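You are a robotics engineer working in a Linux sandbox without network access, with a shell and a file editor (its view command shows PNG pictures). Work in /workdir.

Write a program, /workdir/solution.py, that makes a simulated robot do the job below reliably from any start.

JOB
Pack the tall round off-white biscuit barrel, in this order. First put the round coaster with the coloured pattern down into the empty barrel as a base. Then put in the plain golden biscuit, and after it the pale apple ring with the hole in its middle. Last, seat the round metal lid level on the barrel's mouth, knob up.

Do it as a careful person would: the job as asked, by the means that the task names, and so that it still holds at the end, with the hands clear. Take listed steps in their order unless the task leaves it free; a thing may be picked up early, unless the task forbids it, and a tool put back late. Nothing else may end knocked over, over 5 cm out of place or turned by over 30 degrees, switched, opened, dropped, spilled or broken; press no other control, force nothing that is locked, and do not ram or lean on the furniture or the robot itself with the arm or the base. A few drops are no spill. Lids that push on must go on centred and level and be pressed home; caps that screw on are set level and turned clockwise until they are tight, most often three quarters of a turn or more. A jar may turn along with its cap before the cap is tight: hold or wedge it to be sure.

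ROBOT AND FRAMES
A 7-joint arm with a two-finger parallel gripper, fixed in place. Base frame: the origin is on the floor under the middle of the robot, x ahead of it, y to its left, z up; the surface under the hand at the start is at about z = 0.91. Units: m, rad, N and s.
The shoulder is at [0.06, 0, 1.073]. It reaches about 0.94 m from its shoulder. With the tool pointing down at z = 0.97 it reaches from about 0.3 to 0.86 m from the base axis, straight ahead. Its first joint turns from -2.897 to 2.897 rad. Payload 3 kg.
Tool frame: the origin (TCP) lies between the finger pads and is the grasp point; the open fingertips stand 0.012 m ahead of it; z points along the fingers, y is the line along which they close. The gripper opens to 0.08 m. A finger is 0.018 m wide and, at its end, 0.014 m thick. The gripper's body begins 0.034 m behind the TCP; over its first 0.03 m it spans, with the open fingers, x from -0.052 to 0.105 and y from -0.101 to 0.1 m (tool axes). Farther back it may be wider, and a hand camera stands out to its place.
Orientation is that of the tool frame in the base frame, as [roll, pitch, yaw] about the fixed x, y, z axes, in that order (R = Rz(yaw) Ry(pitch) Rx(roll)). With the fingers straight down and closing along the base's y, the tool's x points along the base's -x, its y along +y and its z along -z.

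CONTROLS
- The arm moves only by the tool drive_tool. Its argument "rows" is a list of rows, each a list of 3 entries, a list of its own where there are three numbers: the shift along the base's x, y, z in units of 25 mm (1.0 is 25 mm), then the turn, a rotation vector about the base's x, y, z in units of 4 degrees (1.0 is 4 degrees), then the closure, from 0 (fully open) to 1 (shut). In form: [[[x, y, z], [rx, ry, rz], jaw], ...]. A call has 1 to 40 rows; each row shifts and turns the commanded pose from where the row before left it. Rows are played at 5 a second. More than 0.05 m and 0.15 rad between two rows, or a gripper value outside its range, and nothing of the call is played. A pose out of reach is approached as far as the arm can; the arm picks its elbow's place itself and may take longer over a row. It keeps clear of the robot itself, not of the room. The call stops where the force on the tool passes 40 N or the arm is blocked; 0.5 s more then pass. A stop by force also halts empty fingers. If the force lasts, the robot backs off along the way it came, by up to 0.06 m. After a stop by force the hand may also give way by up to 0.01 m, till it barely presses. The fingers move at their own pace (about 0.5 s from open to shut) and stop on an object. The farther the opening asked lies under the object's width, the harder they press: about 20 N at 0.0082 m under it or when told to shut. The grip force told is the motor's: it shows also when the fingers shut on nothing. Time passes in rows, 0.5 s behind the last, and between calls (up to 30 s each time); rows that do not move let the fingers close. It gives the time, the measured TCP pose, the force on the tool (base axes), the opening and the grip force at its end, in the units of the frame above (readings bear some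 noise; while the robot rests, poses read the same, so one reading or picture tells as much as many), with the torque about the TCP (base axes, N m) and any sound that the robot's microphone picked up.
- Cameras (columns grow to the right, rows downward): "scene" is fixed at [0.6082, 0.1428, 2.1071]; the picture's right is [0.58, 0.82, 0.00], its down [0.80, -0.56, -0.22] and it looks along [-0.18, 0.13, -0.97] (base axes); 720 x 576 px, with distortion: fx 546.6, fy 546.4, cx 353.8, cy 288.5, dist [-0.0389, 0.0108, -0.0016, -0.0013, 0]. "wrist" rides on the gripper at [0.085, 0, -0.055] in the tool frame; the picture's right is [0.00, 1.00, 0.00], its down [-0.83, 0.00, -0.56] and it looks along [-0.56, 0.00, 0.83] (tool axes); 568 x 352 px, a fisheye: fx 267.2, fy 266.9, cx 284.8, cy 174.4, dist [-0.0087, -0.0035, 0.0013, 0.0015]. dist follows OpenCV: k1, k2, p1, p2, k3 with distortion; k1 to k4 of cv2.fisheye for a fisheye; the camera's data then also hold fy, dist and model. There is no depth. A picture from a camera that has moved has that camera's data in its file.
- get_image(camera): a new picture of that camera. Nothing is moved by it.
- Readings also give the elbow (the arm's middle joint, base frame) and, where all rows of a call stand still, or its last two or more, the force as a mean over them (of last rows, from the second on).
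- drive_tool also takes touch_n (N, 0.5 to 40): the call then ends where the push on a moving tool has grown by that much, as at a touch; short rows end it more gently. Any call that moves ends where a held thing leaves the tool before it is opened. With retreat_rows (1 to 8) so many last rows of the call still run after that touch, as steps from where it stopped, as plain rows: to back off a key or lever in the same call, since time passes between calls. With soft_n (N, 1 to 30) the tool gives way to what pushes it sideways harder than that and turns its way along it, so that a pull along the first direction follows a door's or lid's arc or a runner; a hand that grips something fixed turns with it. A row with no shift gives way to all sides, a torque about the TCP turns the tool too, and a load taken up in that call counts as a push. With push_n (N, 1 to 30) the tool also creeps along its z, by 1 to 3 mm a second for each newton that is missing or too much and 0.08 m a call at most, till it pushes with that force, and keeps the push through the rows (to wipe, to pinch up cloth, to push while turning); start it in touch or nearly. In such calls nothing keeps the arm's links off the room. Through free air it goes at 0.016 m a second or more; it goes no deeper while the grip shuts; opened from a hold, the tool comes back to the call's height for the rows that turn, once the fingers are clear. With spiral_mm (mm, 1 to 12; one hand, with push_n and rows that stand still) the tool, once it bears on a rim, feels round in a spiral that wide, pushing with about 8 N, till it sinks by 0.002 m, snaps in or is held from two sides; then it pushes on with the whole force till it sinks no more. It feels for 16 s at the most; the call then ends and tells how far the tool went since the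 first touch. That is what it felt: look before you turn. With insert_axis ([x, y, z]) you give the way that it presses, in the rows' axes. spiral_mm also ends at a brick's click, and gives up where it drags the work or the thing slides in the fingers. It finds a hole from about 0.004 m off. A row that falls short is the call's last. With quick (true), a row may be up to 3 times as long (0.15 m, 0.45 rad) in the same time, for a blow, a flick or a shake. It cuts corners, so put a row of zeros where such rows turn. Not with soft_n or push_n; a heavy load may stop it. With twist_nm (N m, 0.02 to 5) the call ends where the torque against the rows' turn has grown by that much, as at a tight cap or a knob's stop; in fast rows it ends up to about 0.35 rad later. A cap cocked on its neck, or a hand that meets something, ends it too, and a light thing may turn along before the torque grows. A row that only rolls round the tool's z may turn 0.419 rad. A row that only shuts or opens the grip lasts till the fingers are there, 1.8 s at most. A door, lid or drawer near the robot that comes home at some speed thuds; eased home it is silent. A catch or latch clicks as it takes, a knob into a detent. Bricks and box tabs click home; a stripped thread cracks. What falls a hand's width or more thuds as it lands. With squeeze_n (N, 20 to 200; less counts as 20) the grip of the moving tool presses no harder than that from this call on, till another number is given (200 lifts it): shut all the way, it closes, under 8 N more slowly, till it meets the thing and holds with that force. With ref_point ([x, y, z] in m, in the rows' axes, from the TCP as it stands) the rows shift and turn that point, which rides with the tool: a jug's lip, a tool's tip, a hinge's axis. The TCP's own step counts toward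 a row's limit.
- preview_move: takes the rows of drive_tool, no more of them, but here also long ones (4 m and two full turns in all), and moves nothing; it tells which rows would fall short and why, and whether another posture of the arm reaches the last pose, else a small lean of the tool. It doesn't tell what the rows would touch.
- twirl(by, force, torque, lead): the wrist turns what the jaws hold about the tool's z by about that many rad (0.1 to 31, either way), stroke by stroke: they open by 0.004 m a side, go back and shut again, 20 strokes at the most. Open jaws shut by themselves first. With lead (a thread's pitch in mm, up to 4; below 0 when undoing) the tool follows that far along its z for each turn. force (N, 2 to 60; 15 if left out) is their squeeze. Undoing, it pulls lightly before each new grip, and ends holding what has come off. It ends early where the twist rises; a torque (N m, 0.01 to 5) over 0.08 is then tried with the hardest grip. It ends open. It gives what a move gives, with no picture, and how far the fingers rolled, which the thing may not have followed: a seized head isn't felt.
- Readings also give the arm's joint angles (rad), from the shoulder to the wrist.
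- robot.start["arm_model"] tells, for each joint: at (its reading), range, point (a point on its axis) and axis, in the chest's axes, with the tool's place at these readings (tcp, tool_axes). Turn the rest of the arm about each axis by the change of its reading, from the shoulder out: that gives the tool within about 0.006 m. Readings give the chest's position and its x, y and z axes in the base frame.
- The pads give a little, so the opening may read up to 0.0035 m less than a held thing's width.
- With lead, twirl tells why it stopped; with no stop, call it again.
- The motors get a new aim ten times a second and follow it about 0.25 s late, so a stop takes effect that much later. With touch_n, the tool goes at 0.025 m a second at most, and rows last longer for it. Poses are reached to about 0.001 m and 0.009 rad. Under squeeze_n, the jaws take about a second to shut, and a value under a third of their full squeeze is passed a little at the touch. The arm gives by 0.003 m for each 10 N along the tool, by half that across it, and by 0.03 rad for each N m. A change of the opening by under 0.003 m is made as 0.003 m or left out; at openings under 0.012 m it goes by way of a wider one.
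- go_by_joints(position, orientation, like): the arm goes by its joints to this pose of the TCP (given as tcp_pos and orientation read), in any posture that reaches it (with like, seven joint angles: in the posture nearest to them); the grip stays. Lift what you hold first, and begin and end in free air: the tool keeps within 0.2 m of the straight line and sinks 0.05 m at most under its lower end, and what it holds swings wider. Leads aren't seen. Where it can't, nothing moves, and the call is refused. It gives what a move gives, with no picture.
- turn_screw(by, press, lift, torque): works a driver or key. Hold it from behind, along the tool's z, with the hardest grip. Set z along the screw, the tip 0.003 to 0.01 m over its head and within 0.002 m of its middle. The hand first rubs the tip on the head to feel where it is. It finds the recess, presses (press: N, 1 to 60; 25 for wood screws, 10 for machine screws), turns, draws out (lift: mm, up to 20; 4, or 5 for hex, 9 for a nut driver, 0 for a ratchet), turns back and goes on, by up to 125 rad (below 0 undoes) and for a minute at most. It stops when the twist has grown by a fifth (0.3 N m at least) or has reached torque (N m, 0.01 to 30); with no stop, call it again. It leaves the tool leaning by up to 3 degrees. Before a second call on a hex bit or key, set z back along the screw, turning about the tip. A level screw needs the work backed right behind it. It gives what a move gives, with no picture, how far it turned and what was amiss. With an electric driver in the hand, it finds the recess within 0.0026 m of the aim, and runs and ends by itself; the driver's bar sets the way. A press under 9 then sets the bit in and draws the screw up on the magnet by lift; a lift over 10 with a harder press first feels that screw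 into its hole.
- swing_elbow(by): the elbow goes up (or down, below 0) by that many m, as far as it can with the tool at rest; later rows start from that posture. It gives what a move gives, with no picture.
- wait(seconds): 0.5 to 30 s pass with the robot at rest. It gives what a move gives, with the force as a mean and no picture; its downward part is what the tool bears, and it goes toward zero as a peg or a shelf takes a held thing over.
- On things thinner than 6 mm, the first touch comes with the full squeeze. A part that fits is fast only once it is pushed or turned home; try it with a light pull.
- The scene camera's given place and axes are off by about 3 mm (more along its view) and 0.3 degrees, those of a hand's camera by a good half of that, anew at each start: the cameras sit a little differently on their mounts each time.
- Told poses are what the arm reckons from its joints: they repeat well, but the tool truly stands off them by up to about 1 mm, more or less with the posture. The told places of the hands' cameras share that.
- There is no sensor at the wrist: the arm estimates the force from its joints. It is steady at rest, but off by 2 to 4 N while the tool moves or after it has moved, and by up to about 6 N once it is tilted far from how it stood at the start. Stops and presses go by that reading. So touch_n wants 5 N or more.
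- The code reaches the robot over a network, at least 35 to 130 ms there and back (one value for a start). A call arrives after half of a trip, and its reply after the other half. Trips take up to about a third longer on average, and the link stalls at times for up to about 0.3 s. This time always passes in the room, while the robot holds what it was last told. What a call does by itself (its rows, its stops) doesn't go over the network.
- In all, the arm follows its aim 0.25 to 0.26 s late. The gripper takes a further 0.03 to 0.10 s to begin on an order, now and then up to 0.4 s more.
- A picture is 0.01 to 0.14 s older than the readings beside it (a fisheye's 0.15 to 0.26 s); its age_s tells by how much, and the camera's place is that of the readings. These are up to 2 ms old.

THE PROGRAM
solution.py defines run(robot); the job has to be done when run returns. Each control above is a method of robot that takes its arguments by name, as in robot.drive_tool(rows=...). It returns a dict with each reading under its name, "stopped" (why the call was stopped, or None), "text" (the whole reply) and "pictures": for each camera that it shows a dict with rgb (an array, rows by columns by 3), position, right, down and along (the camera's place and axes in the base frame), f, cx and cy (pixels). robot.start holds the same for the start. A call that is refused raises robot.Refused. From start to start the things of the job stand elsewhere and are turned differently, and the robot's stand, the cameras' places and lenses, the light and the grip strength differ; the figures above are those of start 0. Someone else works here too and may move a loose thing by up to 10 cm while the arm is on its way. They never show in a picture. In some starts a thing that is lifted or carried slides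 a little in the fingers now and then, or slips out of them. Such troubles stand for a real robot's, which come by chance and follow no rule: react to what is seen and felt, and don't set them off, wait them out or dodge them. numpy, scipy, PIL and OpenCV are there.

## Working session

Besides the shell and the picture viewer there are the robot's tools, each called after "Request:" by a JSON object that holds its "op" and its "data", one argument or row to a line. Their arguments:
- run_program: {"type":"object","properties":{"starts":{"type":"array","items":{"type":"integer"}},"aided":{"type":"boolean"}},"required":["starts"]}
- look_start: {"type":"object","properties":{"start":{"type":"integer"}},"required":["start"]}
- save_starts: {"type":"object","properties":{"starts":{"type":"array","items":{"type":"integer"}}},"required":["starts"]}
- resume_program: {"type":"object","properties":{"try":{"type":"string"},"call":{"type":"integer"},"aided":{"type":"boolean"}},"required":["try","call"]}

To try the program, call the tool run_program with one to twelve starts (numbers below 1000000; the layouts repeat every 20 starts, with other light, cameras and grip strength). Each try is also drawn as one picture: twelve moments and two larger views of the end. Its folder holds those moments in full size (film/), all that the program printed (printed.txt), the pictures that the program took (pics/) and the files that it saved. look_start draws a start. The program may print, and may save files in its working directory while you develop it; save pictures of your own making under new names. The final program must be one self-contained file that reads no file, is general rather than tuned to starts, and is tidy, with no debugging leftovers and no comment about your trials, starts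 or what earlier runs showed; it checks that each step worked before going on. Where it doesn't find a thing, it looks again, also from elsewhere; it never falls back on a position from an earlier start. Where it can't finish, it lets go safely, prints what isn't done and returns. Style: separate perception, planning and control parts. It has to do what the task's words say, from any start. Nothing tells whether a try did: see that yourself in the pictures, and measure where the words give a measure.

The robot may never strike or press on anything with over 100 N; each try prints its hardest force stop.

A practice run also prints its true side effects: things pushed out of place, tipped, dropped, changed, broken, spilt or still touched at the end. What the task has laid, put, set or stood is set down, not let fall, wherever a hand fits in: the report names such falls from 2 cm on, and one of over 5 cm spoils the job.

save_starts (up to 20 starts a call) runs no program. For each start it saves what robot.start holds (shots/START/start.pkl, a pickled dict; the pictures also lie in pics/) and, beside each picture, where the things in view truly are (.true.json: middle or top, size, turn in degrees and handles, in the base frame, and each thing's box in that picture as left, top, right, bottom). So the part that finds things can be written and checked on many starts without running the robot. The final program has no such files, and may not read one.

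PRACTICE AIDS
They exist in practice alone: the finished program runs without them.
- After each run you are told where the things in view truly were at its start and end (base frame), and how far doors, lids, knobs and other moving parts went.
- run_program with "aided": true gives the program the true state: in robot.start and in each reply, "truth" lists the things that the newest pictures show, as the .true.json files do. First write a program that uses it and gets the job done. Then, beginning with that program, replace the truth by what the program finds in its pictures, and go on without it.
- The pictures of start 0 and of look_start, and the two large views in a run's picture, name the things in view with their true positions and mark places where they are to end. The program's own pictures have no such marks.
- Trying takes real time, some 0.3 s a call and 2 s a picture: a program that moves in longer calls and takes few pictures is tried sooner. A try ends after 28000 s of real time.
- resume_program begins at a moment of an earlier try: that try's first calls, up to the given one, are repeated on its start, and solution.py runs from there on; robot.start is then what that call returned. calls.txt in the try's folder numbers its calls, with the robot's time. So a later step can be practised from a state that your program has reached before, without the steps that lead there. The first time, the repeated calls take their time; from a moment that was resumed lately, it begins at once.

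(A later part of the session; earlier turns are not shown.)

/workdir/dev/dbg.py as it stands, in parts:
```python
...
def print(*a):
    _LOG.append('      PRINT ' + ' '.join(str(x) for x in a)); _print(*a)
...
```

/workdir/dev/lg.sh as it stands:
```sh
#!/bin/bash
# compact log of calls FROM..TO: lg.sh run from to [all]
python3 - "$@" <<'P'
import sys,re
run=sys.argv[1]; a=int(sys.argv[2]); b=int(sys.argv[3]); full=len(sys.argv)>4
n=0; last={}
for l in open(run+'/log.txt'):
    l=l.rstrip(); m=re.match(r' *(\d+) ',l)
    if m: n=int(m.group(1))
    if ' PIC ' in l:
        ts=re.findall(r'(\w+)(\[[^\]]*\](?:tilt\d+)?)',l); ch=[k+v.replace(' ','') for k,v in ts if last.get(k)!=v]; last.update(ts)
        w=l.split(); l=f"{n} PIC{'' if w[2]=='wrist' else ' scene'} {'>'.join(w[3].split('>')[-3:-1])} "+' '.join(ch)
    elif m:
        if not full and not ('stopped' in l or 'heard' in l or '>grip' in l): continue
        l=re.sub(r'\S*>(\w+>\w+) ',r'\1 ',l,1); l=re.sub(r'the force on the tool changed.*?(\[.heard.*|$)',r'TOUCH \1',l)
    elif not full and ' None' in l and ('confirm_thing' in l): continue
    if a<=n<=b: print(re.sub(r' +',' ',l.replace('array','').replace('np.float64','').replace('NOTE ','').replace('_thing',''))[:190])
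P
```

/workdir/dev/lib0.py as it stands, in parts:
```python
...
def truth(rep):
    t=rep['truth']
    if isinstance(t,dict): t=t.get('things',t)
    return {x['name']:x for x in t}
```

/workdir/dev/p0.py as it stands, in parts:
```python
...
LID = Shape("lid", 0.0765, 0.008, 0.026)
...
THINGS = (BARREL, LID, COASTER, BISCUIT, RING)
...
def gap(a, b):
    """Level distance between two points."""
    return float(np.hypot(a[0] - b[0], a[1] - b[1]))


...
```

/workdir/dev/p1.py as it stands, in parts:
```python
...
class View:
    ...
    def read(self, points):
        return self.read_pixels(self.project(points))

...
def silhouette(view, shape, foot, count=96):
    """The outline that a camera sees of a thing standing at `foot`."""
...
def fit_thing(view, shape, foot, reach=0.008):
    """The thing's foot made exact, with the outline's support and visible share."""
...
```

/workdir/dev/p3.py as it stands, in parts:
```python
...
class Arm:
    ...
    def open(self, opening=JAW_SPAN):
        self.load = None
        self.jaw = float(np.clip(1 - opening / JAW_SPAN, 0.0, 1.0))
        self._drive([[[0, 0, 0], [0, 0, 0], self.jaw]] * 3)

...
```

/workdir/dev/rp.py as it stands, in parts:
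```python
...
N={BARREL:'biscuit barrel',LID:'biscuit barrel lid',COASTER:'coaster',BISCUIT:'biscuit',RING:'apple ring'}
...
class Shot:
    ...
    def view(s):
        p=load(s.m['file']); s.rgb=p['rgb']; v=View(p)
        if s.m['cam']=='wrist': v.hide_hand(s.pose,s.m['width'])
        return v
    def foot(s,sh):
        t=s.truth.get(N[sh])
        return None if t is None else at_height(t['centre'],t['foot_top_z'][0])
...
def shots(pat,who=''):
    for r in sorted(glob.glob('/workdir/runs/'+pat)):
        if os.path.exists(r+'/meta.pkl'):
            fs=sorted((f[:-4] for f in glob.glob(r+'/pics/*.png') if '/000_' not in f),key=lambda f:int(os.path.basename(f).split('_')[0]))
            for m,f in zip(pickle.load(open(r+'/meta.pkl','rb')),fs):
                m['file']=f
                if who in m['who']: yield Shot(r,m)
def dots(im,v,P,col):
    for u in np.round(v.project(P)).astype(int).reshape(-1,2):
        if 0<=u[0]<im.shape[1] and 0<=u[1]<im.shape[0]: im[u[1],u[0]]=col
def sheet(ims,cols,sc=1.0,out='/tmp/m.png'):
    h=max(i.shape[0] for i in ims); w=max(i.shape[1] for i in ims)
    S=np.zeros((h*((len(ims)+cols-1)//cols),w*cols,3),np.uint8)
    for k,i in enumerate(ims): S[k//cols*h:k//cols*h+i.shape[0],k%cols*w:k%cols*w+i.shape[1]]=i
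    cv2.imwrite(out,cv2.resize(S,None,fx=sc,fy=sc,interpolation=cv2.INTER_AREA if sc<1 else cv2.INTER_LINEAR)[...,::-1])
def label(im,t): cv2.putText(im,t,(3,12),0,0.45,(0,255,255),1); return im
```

```bash
cd /workdir; sed -i 's/l,1); l=re.sub/l,count=1); l=re.sub/' dev/lg.sh; bash dev/lg.sh runs/014_start7 0 95 | grep -v -e 'find .* None' -e plan_ -e 'confirm [bla]' | cut -c1-150; echo; bash dev/lg.sh runs/014_start4 0 62 | grep -v -e 'find .* None' -e plan_ -e 'confirm [bla]'| cut -c1-150; echo;  bash dev/lg.sh runs/014_start10 0 45 | grep -v -e 'find .* None' -e plan_ -e 'confirm [bla]'| cut -c1-150; echo; bash dev/lg.sh runs/014_start15 0 172 | grep -e PIC -e PRINT -e changed -e stopped| cut -c1-150
```

```text
 fit_edge Edge(angle=(0.7838682414524921), distance=0.5763203421595073)
 find barrel [0.6133 0.3708 0.91 ]
 find lid [0.8955 0.0967 0.91 ]
 find coaster [0.3572 0.5196 0.91 ]
 find biscuit [0.2836 0.5904 0.91 ]
 find apple ring [0.4387 0.4355 0.91 ]
2 PIC read_floor>centre_over_barrel coaster[0.359,0.521,0.913] barrel[0.71,0.365,1.0] biscuit[0.286,0.592,0.914] ring[0.441,0.437,0.914] lid[0.9,0.095
5 PIC locate>hints 
6 PIC scene locate>hints 
 find barrel [0.7072 0.3629 0.91 ]
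8 PIC locate>overlook 
 find barrel [0.7126 0.3637 0.91 ]
 confirm coaster [0.3624 0.5192 0.91 ]
 find biscuit [0.2905 0.5912 0.91 ]
10 PIC read_floor>centre_over_barrel 
13 PIC locate>overlook 
 find coaster [0.3616 0.5223 0.91 ]
 fit_edge Edge(angle=(0.7807959922351986), distance=0.5822186722080476)
19 PIC touch_down>recheck 
 confirm coaster [0.3608 0.521 0.91 ]
 21 [38] touch_down>feel {'touch_n': 5} p=[0.3729, 0.5318, 0.9282] F=[0.6, 1.2, 1.0] w=0.0158 stopped in row 7: TOUCH 
22 PIC perch_coaster>recheck 
 confirm coaster [0.3612 0.5213 0.91 ]
28 PIC locate>overlook coaster[0.332,0.509,0.913]
 find coaster [0.335 0.5104 0.91 ]
33 PIC fetch_coaster>recheck 
 confirm coaster [0.3366 0.5138 0.91 ]
 36 [61] fetch_coaster>grip {'squeeze_n': 200} p=[0.3005, 0.4951, 0.9169] F=[2.6, 1.0, 1.2] w=0.0059
 40 [71] travel>move p=[0.6444, 0.4016, 1.1887] F=[0.1, 1.9, 0.1] w=0.0 stopped in row 10: the held thing left the tool; the commanded pose is now the
 PRINT Setback: the coaster slipped out of the fingers.
43 PIC read_floor>centre_over_barrel coaster[0.61,0.43,0.913]
 changed_area 1.9999999999999998e-05
46 PIC locate>overlook 
48 PIC locate>overlook 
50 PIC locate>overlook 
53 PIC locate>hints 
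 find coaster [0.6082 0.4269 0.91 ]
55 PIC locate>overlook 
 find coaster [0.6127 0.4307 0.91 ]
 find biscuit [0.2889 0.5945 0.91 ]
 fit_edge Edge(angle=(0.7802024529382745), distance=0.5833433657817365)
 60 [104] descend>move {'touch_n': 8} p=[0.6245, 0.442, 1.0353] F=[-0.5, 1.4, 2.6] w=0.0158 stopped in row 11: TOUCH 
 PRINT Setback: the arm stopped in row 11: the force on the tool changed by as much as was asked; the commanded pose now lies on the row's line, as fa
64 PIC read_floor>centre_over_barrel barrel[0.71,0.364,1.0]
 changed_area 0.0
67 PIC locate>overlook 
 find coaster [0.6127 0.4308 0.91 ]
 fit_edge Edge(angle=(0.785120715505992), distance=0.5831931933359468)
 71 [128] descend>move {'touch_n': 8} p=[0.6247, 0.4424, 1.0346] F=[-0.2, 0.6, 0.0] w=0.0158 stopped in row 11: TOUCH 
 PRINT Setback: the arm stopped in row 11: the force on the tool changed by as much as was asked; the commanded pose now lies on the row's line, as fa
75 PIC read_floor>centre_over_barrel barrel[0.711,0.364,1.0]
 changed_area 7.2e-05
78 PIC locate>overlook 
 find coaster [0.6115 0.4282 0.91 ]
 fit_edge Edge(angle=(0.7876914863077225), distance=0.5809246475485037)
83 PIC touch_down>recheck 
 confirm coaster [0.611 0.4273 0.91 ]
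 85 [156] touch_down>feel {'touch_n': 5} p=[0.622, 0.4396, 0.9296] F=[0.4, 0.9, -0.4] w=0.0158 stopped in row 7: TOUCH 
86 PIC perch_coaster>recheck coaster[0.609,0.43,0.913]
 confirm coaster [0.6106 0.4269 0.91 ]
92 PIC locate>overlook coaster[0.512,0.332,0.913]
 find coaster [0.5151 0.3319 0.91 ]

 fit_edge Edge(angle=(-0.0015370771696439768), distance=0.4753724439632305)
 find barrel [ 0.6546 -0.0962 0.91 ]
 find lid [ 0.5483 -0.5101 0.91 ]
 find coaster [0.538 0.1339 0.91 ]
 find biscuit [0.6079 0.2651 0.91 ]
 find apple ring [ 0.6956 -0.2319 0.91 ]
2 PIC read_floor>centre_over_barrel coaster[0.542,0.135,0.913] barrel[0.721,-0.083,1.0] biscuit[0.611,0.267,0.914] ring[0.699,-0.231,0.914] lid[0.55,-
 find barrel [ 0.7147 -0.0867 0.91 ]
4 PIC read_floor>centre_over_barrel 
6 PIC read_floor>centre_over_barrel 
9 PIC locate>overlook 
 find coaster [0.5423 0.1333 0.91 ]
 fit_edge Edge(angle=(0.004441345360126064), distance=0.4801794182958733)
15 PIC touch_down>recheck 
 confirm coaster [0.5411 0.1347 0.91 ]
 17 [27] touch_down>feel {'touch_n': 5} p=[0.557, 0.1349, 0.9284] F=[-1.3, 2.2, 1.3] w=0.0155 stopped in row 7: TOUCH 
18 PIC perch_coaster>recheck 
 confirm coaster [0.5407 0.1347 0.91 ]
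24 PIC locate>overlook coaster[0.495,0.135,0.913]
 find coaster [0.496 0.1325 0.91 ]
29 PIC touch_down>recheck 
 confirm coaster [0.4913 0.1341 0.91 ]
 31 [51] touch_down>feel {'touch_n': 5} p=[0.508, 0.1336, 0.9285] F=[0.7, 1.0, -0.2] w=0.0155 stopped in row 7: TOUCH 
32 PIC perch_coaster>recheck 
 confirm coaster [0.4904 0.1339 0.91 ]
38 PIC locate>overlook coaster[0.497,0.135,0.913]
 find coaster [0.4975 0.1328 0.91 ]
43 PIC touch_down>recheck 
 confirm coaster [0.4968 0.1349 0.91 ]
 45 [73] touch_down>feel {'touch_n': 5} p=[0.5126, 0.1352, 0.9284] F=[-2.3, 1.5, 0.3] w=0.0155 stopped in row 7: TOUCH 
46 PIC perch_coaster>recheck coaster[0.497,0.136,0.913]
 confirm coaster [0.4923 0.1343 0.91 ]
 PRINT Setback: the coaster is no longer where it was.
50 PIC locate>overlook 
 find coaster [0.4977 0.133 0.91 ]
55 PIC touch_down>recheck 
 confirm coaster [0.4932 0.1344 0.91 ]
 57 [94] touch_down>feel {'touch_n': 5} p=[0.5091, 0.1342, 0.9282] F=[-0.8, 2.3, 0.9] w=0.0155 stopped in row 6: TOUCH 
58 PIC perch_coaster>recheck 
 confirm coaster [0.4921 0.1341 0.91 ]

 fit_edge Edge(angle=(0.7842421603300443), distance=0.4742833336953579)
 find barrel [0.4881 0.5132 0.91 ]
 find lid [0.6319 0.1892 0.91 ]
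 find coaster [0.327 0.4397 0.91 ]
 find biscuit [0.1561 0.5639 0.91 ]
 find apple ring [0.4529 0.2759 0.91 ]
2 PIC read_floor>centre_over_barrel coaster[0.333,0.443,0.913] barrel[0.492,0.515,1.0] biscuit[0.161,0.564,0.914] ring[0.459,0.278,0.914] lid[0.638,0.
4 PIC read_floor>centre_over_barrel 
7 PIC locate>overlook 
 find coaster [0.334 0.4403 0.91 ]
 fit_edge Edge(angle=(0.785089947746472), distance=0.47744229931018156)
13 PIC touch_down>recheck 
 confirm coaster [0.3323 0.4436 0.91 ]
 15 [27] touch_down>feel {'touch_n': 5} p=[0.3439, 0.4553, 0.928] F=[0.6, 0.3, 2.6] w=0.016 stopped in row 7: TOUCH 
16 PIC perch_coaster>recheck 
 confirm coaster [0.332 0.4438 0.91 ]
22 PIC locate>overlook coaster[0.258,0.437,0.913]
 find coaster [0.2586 0.4357 0.91 ]
27 PIC fetch_coaster>recheck 
 PRINT Setback: the coaster is no longer where it was.
34 PIC locate>overlook 
 find coaster [0.2587 0.437 0.91 ]
39 PIC fetch_coaster>recheck 
 PRINT Setback: the coaster is no longer where it was.

2 PIC read_floor>centre_over_barrel coaster[0.291,0.654,0.913] barrel[0.465,0.498,1.0] biscuit[0.184,0.707,0.914] ring[0.58,0.355,0.914] lid[0.673,0.2
5 PIC locate>hints 
6 PIC scene locate>hints 
8 PIC locate>overlook 
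10 PIC read_floor>centre_over_barrel 
13 PIC locate>hints 
14 PIC scene locate>hints 
16 PIC locate>overlook 
18 PIC read_floor>centre_over_barrel 
21 PIC locate>overlook 
27 PIC touch_down>recheck 
 29 [48] touch_down>feel {'touch_n': 5} p=[0.3009, 0.6679, 0.9283] F=[-1.5, 0.0, 2.2] w=0.016 stopped in row 6: TOUCH 
30 PIC perch_coaster>recheck coaster[0.291,0.655,0.913]
36 PIC locate>overlook coaster[0.201,0.563,0.913]
41 PIC fetch_coaster>recheck 
 PRINT Setback: the coaster is no longer where it was.
48 PIC locate>overlook 
53 PIC fetch_coaster>recheck 
61 PIC drop_in>centre_over_barrel coaster[0.472,0.511,1.158]tilt65
63 PIC drop_in>centre_over_barrel coaster[0.474,0.507,1.158]tilt65
66 PIC drop_in>recheck coaster[0.475,0.51,1.05]tilt75
71 PIC read_floor>centre_over_barrel coaster[0.45,0.483,0.917]
 changed_area 0.006388
74 PIC locate>overlook 
80 PIC touch_down>recheck 
 82 [134] touch_down>feel {'touch_n': 5} p=[0.1826, 0.7097, 0.9236] F=[-0.6, -0.7, 1.0] w=0.0798 stopped in row 11: TOUCH 
84 PIC take_from_above>recheck 
 89 [142] travel>move p=[0.3231, 0.6039, 1.1251] F=[-0.6, 1.4, 0.4] w=0.0 stopped in row 6: the held thing left the tool; the commanded pose is now th
 PRINT Setback: the biscuit slipped out of the fingers.
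92 PIC read_floor>centre_over_barrel biscuit[0.302,0.619,0.914]
 changed_area 0.00166
95 PIC locate>overlook 
100 PIC touch_down>recheck 
102 [166] touch_down>feel {'touch_n': 5} p=[0.5789, 0.3566, 0.9228] F=[-1.3, 0.0, 0.6] w=0.08 stopped in row 11: TOUCH 
104 PIC take_from_above>recheck 
 PRINT Setback: the apple ring is no longer where it was.
108 PIC locate>overlook 
113 PIC touch_down>recheck 
115 [186] touch_down>feel {'touch_n': 5} p=[0.5791, 0.3579, 0.9229] F=[-1.5, 0.4, 1.3] w=0.0799 stopped in row 9: TOUCH 
117 PIC take_from_above>recheck 
123 PIC drop_in>centre_over_barrel ring[0.463,0.497,1.115]
126 PIC drop_in>recheck ring[0.46,0.496,1.053]
131 PIC read_floor>centre_over_barrel ring[0.462,0.49,0.924]
 changed_area 0.005732
134 PIC close_barrel>centre_over_barrel 
137 PIC locate>overlook 
143 PIC touch_down>recheck 
145 [229] touch_down>feel {'touch_n': 5} p=[0.6735, 0.2224, 0.9486] F=[-0.7, -0.1, 0.5] w=0.0796 stopped in row 18: TOUCH 
147 PIC take_from_above>recheck 
 PRINT Setback: the lid is no longer where it was.
151 PIC close_barrel>centre_over_barrel 
154 PIC locate>overlook 
159 PIC touch_down>recheck 
 PRINT Setback: the lid is no longer where it was.
163 PIC close_barrel>centre_over_barrel 
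166 PIC locate>overlook 
171 PIC touch_down>recheck 
```

```bash
cd /workdir/dev; cat > t6.py <<'E'
exec(open('rp.py').read())
ims=[]
for spec in sys.argv[3:]:
  pat,w=spec.split(':'); want=[int(x) for x in w.split(',')]
  for s in shots(pat):
    if s.n not in want: continue
    v=s.view(); im=s.rgb.copy()
    if os.environ.get('G'): im=(255*(im/255.)**float(os.environ['G'])).astype(np.uint8)
    for sh in THINGS:
        f=s.foot(sh)
        if f is not None and not os.environ.get('NO') and not s.truth[N[sh]].get('tilt',0)>5 and not (0.912<f[2]<0.95 and sh is not LID and gap(f,s.pose.point)<0.2 and 'close' in s.who): dots(im,v,f+silhouette(v,sh,f,48)[0],(0,255,0))
    ims.append(label(im,s.tag))
sheet(ims,int(sys.argv[1]),float(sys.argv[2]))
E
python3 t6.py 3 1 '014_start7:46,173,176,208,236,270' '014_start4:46' '014_start10:27' '014_start15:2,71,92,104,147,159,134'
```

```text
(no output)
```

View /tmp/m.png

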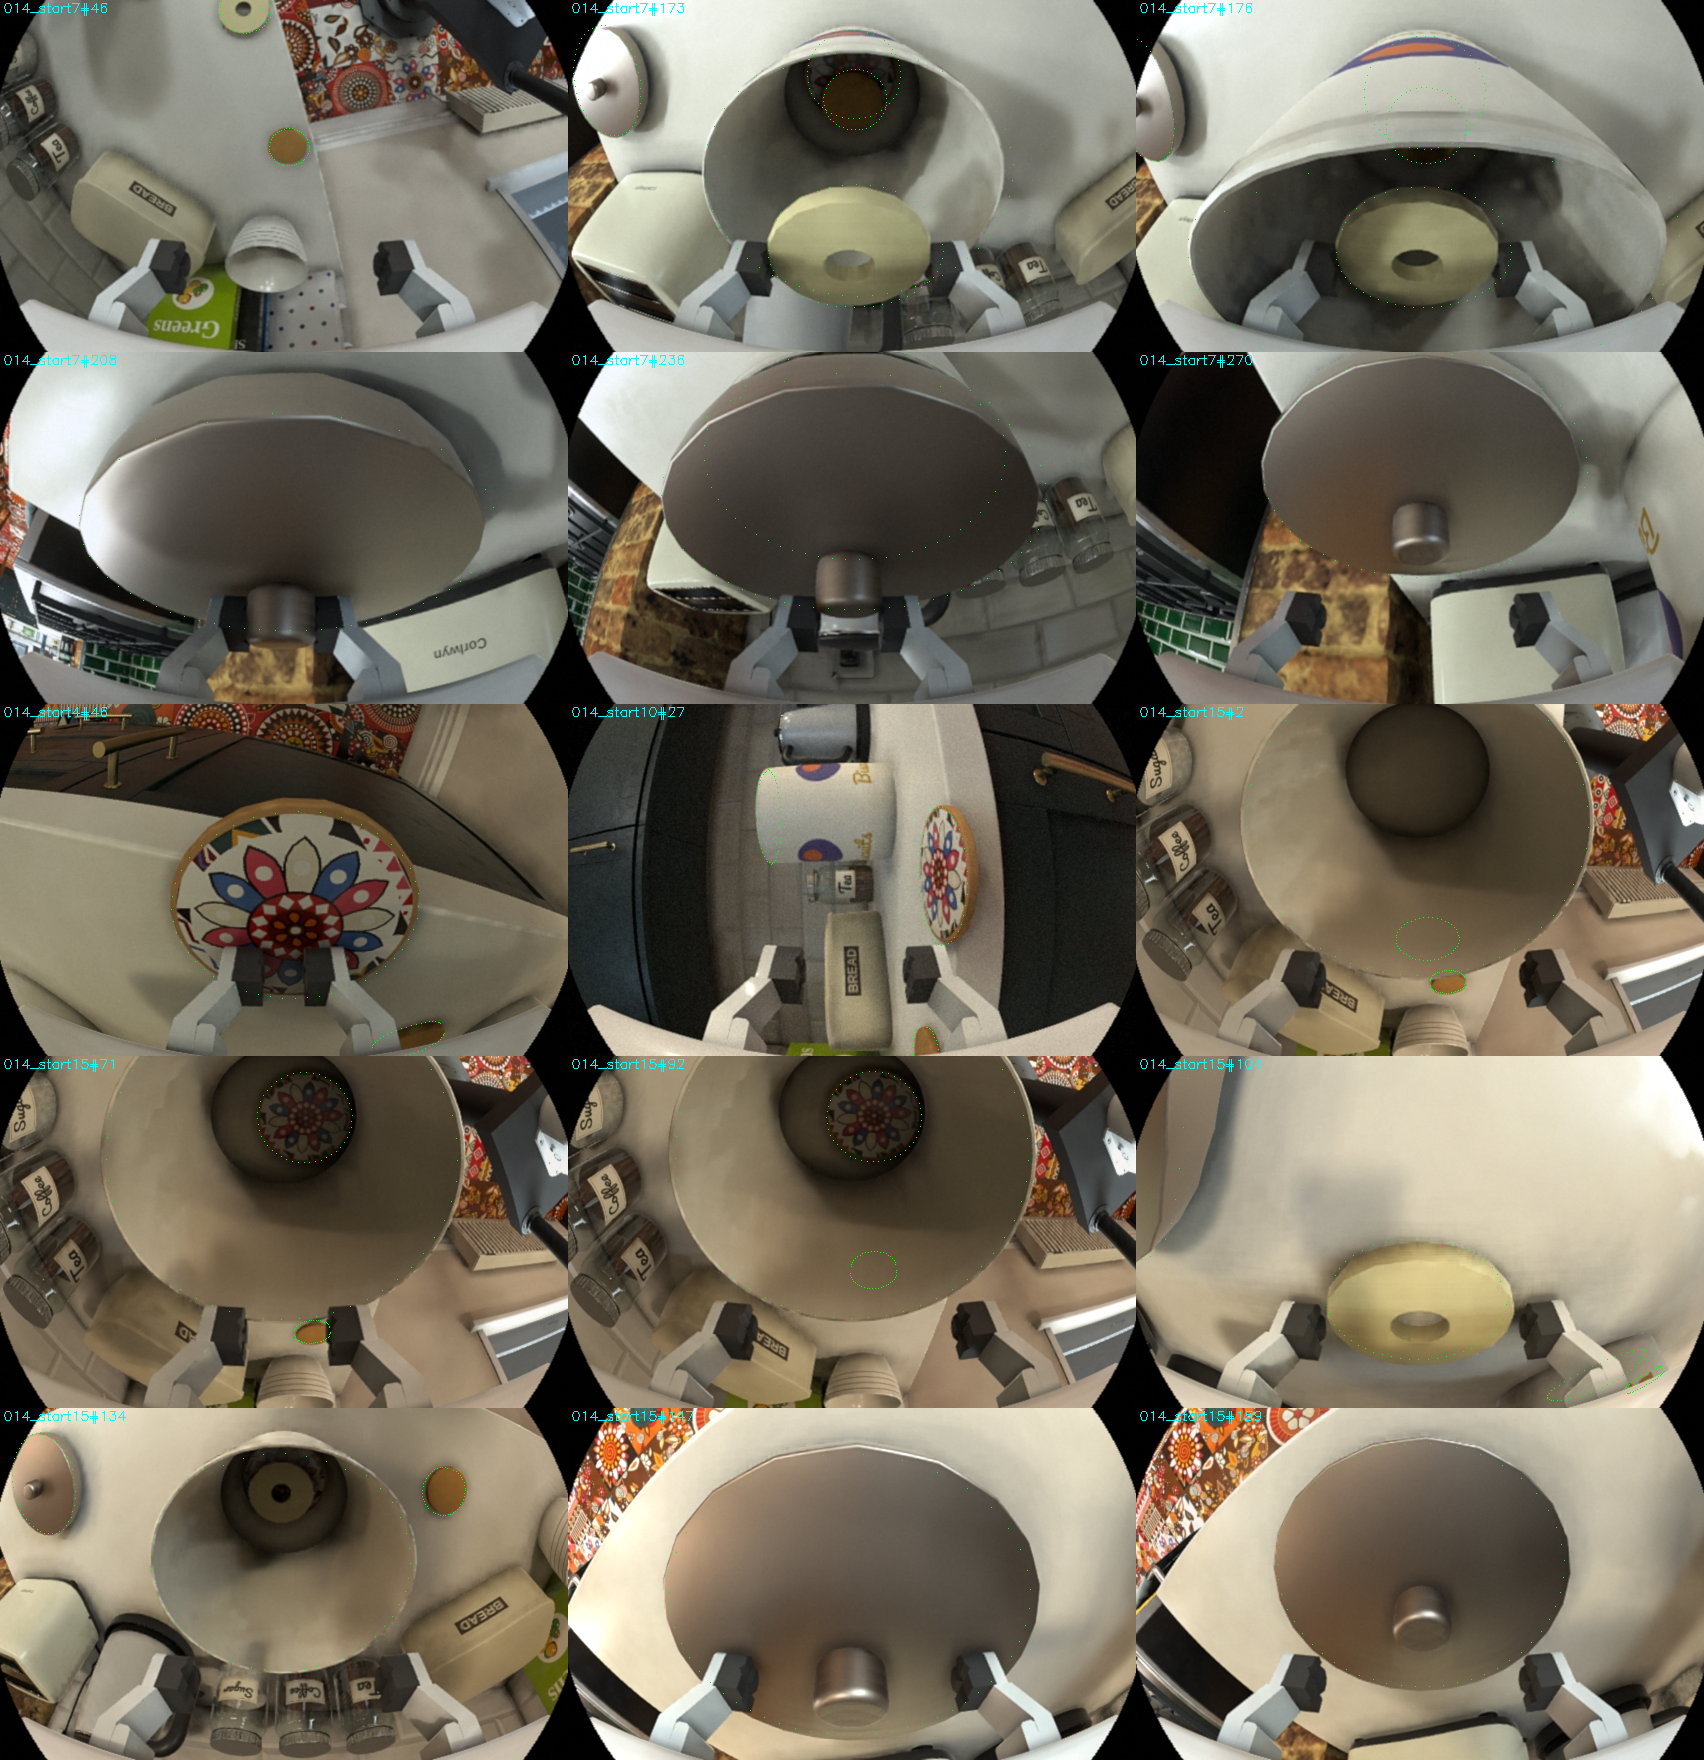

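```bash
cd /workdir/dev; cat > t8.py <<'E'
exec(open('rp.py').read())
ims=[]
for spec in ('014_start7:176:barrel','014_start7:208:lid','014_start7:270:lid','014_start10:27:coaster','014_start15:2:barrel','014_start15:104:apple ring','014_start15:147:lid','014_start15:159:lid','014_start4:46:coaster'):
    pat,n,name=spec.split(':'); s=[s for s in shots(pat) if s.n==int(n)][0]; sh=[x for x in THINGS if x.name==name][0]
    v=s.view(); f=s.foot(sh); r=fit_thing(v,sh,f); print(spec,(r[0]-f)*1000,np.array(r[1:3]),r[3]*1000)
    im=s.rgb.copy(); P,sp=silhouette(v,sh,r[0],200); dots(im,v,r[0]+P+r[3]*sp,(0,255,0)); ims.append(label(im,spec))
sheet(ims,3)
E
python3 t8.py
```

```text
014_start7:176:barrel [ 1.625 -2.71   0.   ] [0.358 0.438] 0.04353128778247772
014_start7:208:lid [ 0.527 -1.866  0.   ] [0.507 0.802] -0.7138954586496101
014_start7:270:lid [ 2.782 -1.482  0.   ] [0.489 1.   ] -0.43657095032271204
014_start10:27:coaster [0.253 0.72  0.   ] [0.546 0.896] -0.15306402261330254
014_start15:2:barrel [-0.125  0.431  0.   ] [0.437 0.74 ] 1.042825714164107
014_start15:104:apple ring [-0.906  3.439  0.   ] [0.494 0.844] 1.8758621640317086
014_start15:147:lid [-1.028 -1.595  0.   ] [0.398 0.802] 0.34273897839880707
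014_start15:159:lid [0.068 1.215 0.   ] [0.453 0.896] 1.6856849044880797
014_start4:46:coaster [-0.621  0.194  0.   ] [0.901 0.74 ] -1.271246318185606
```

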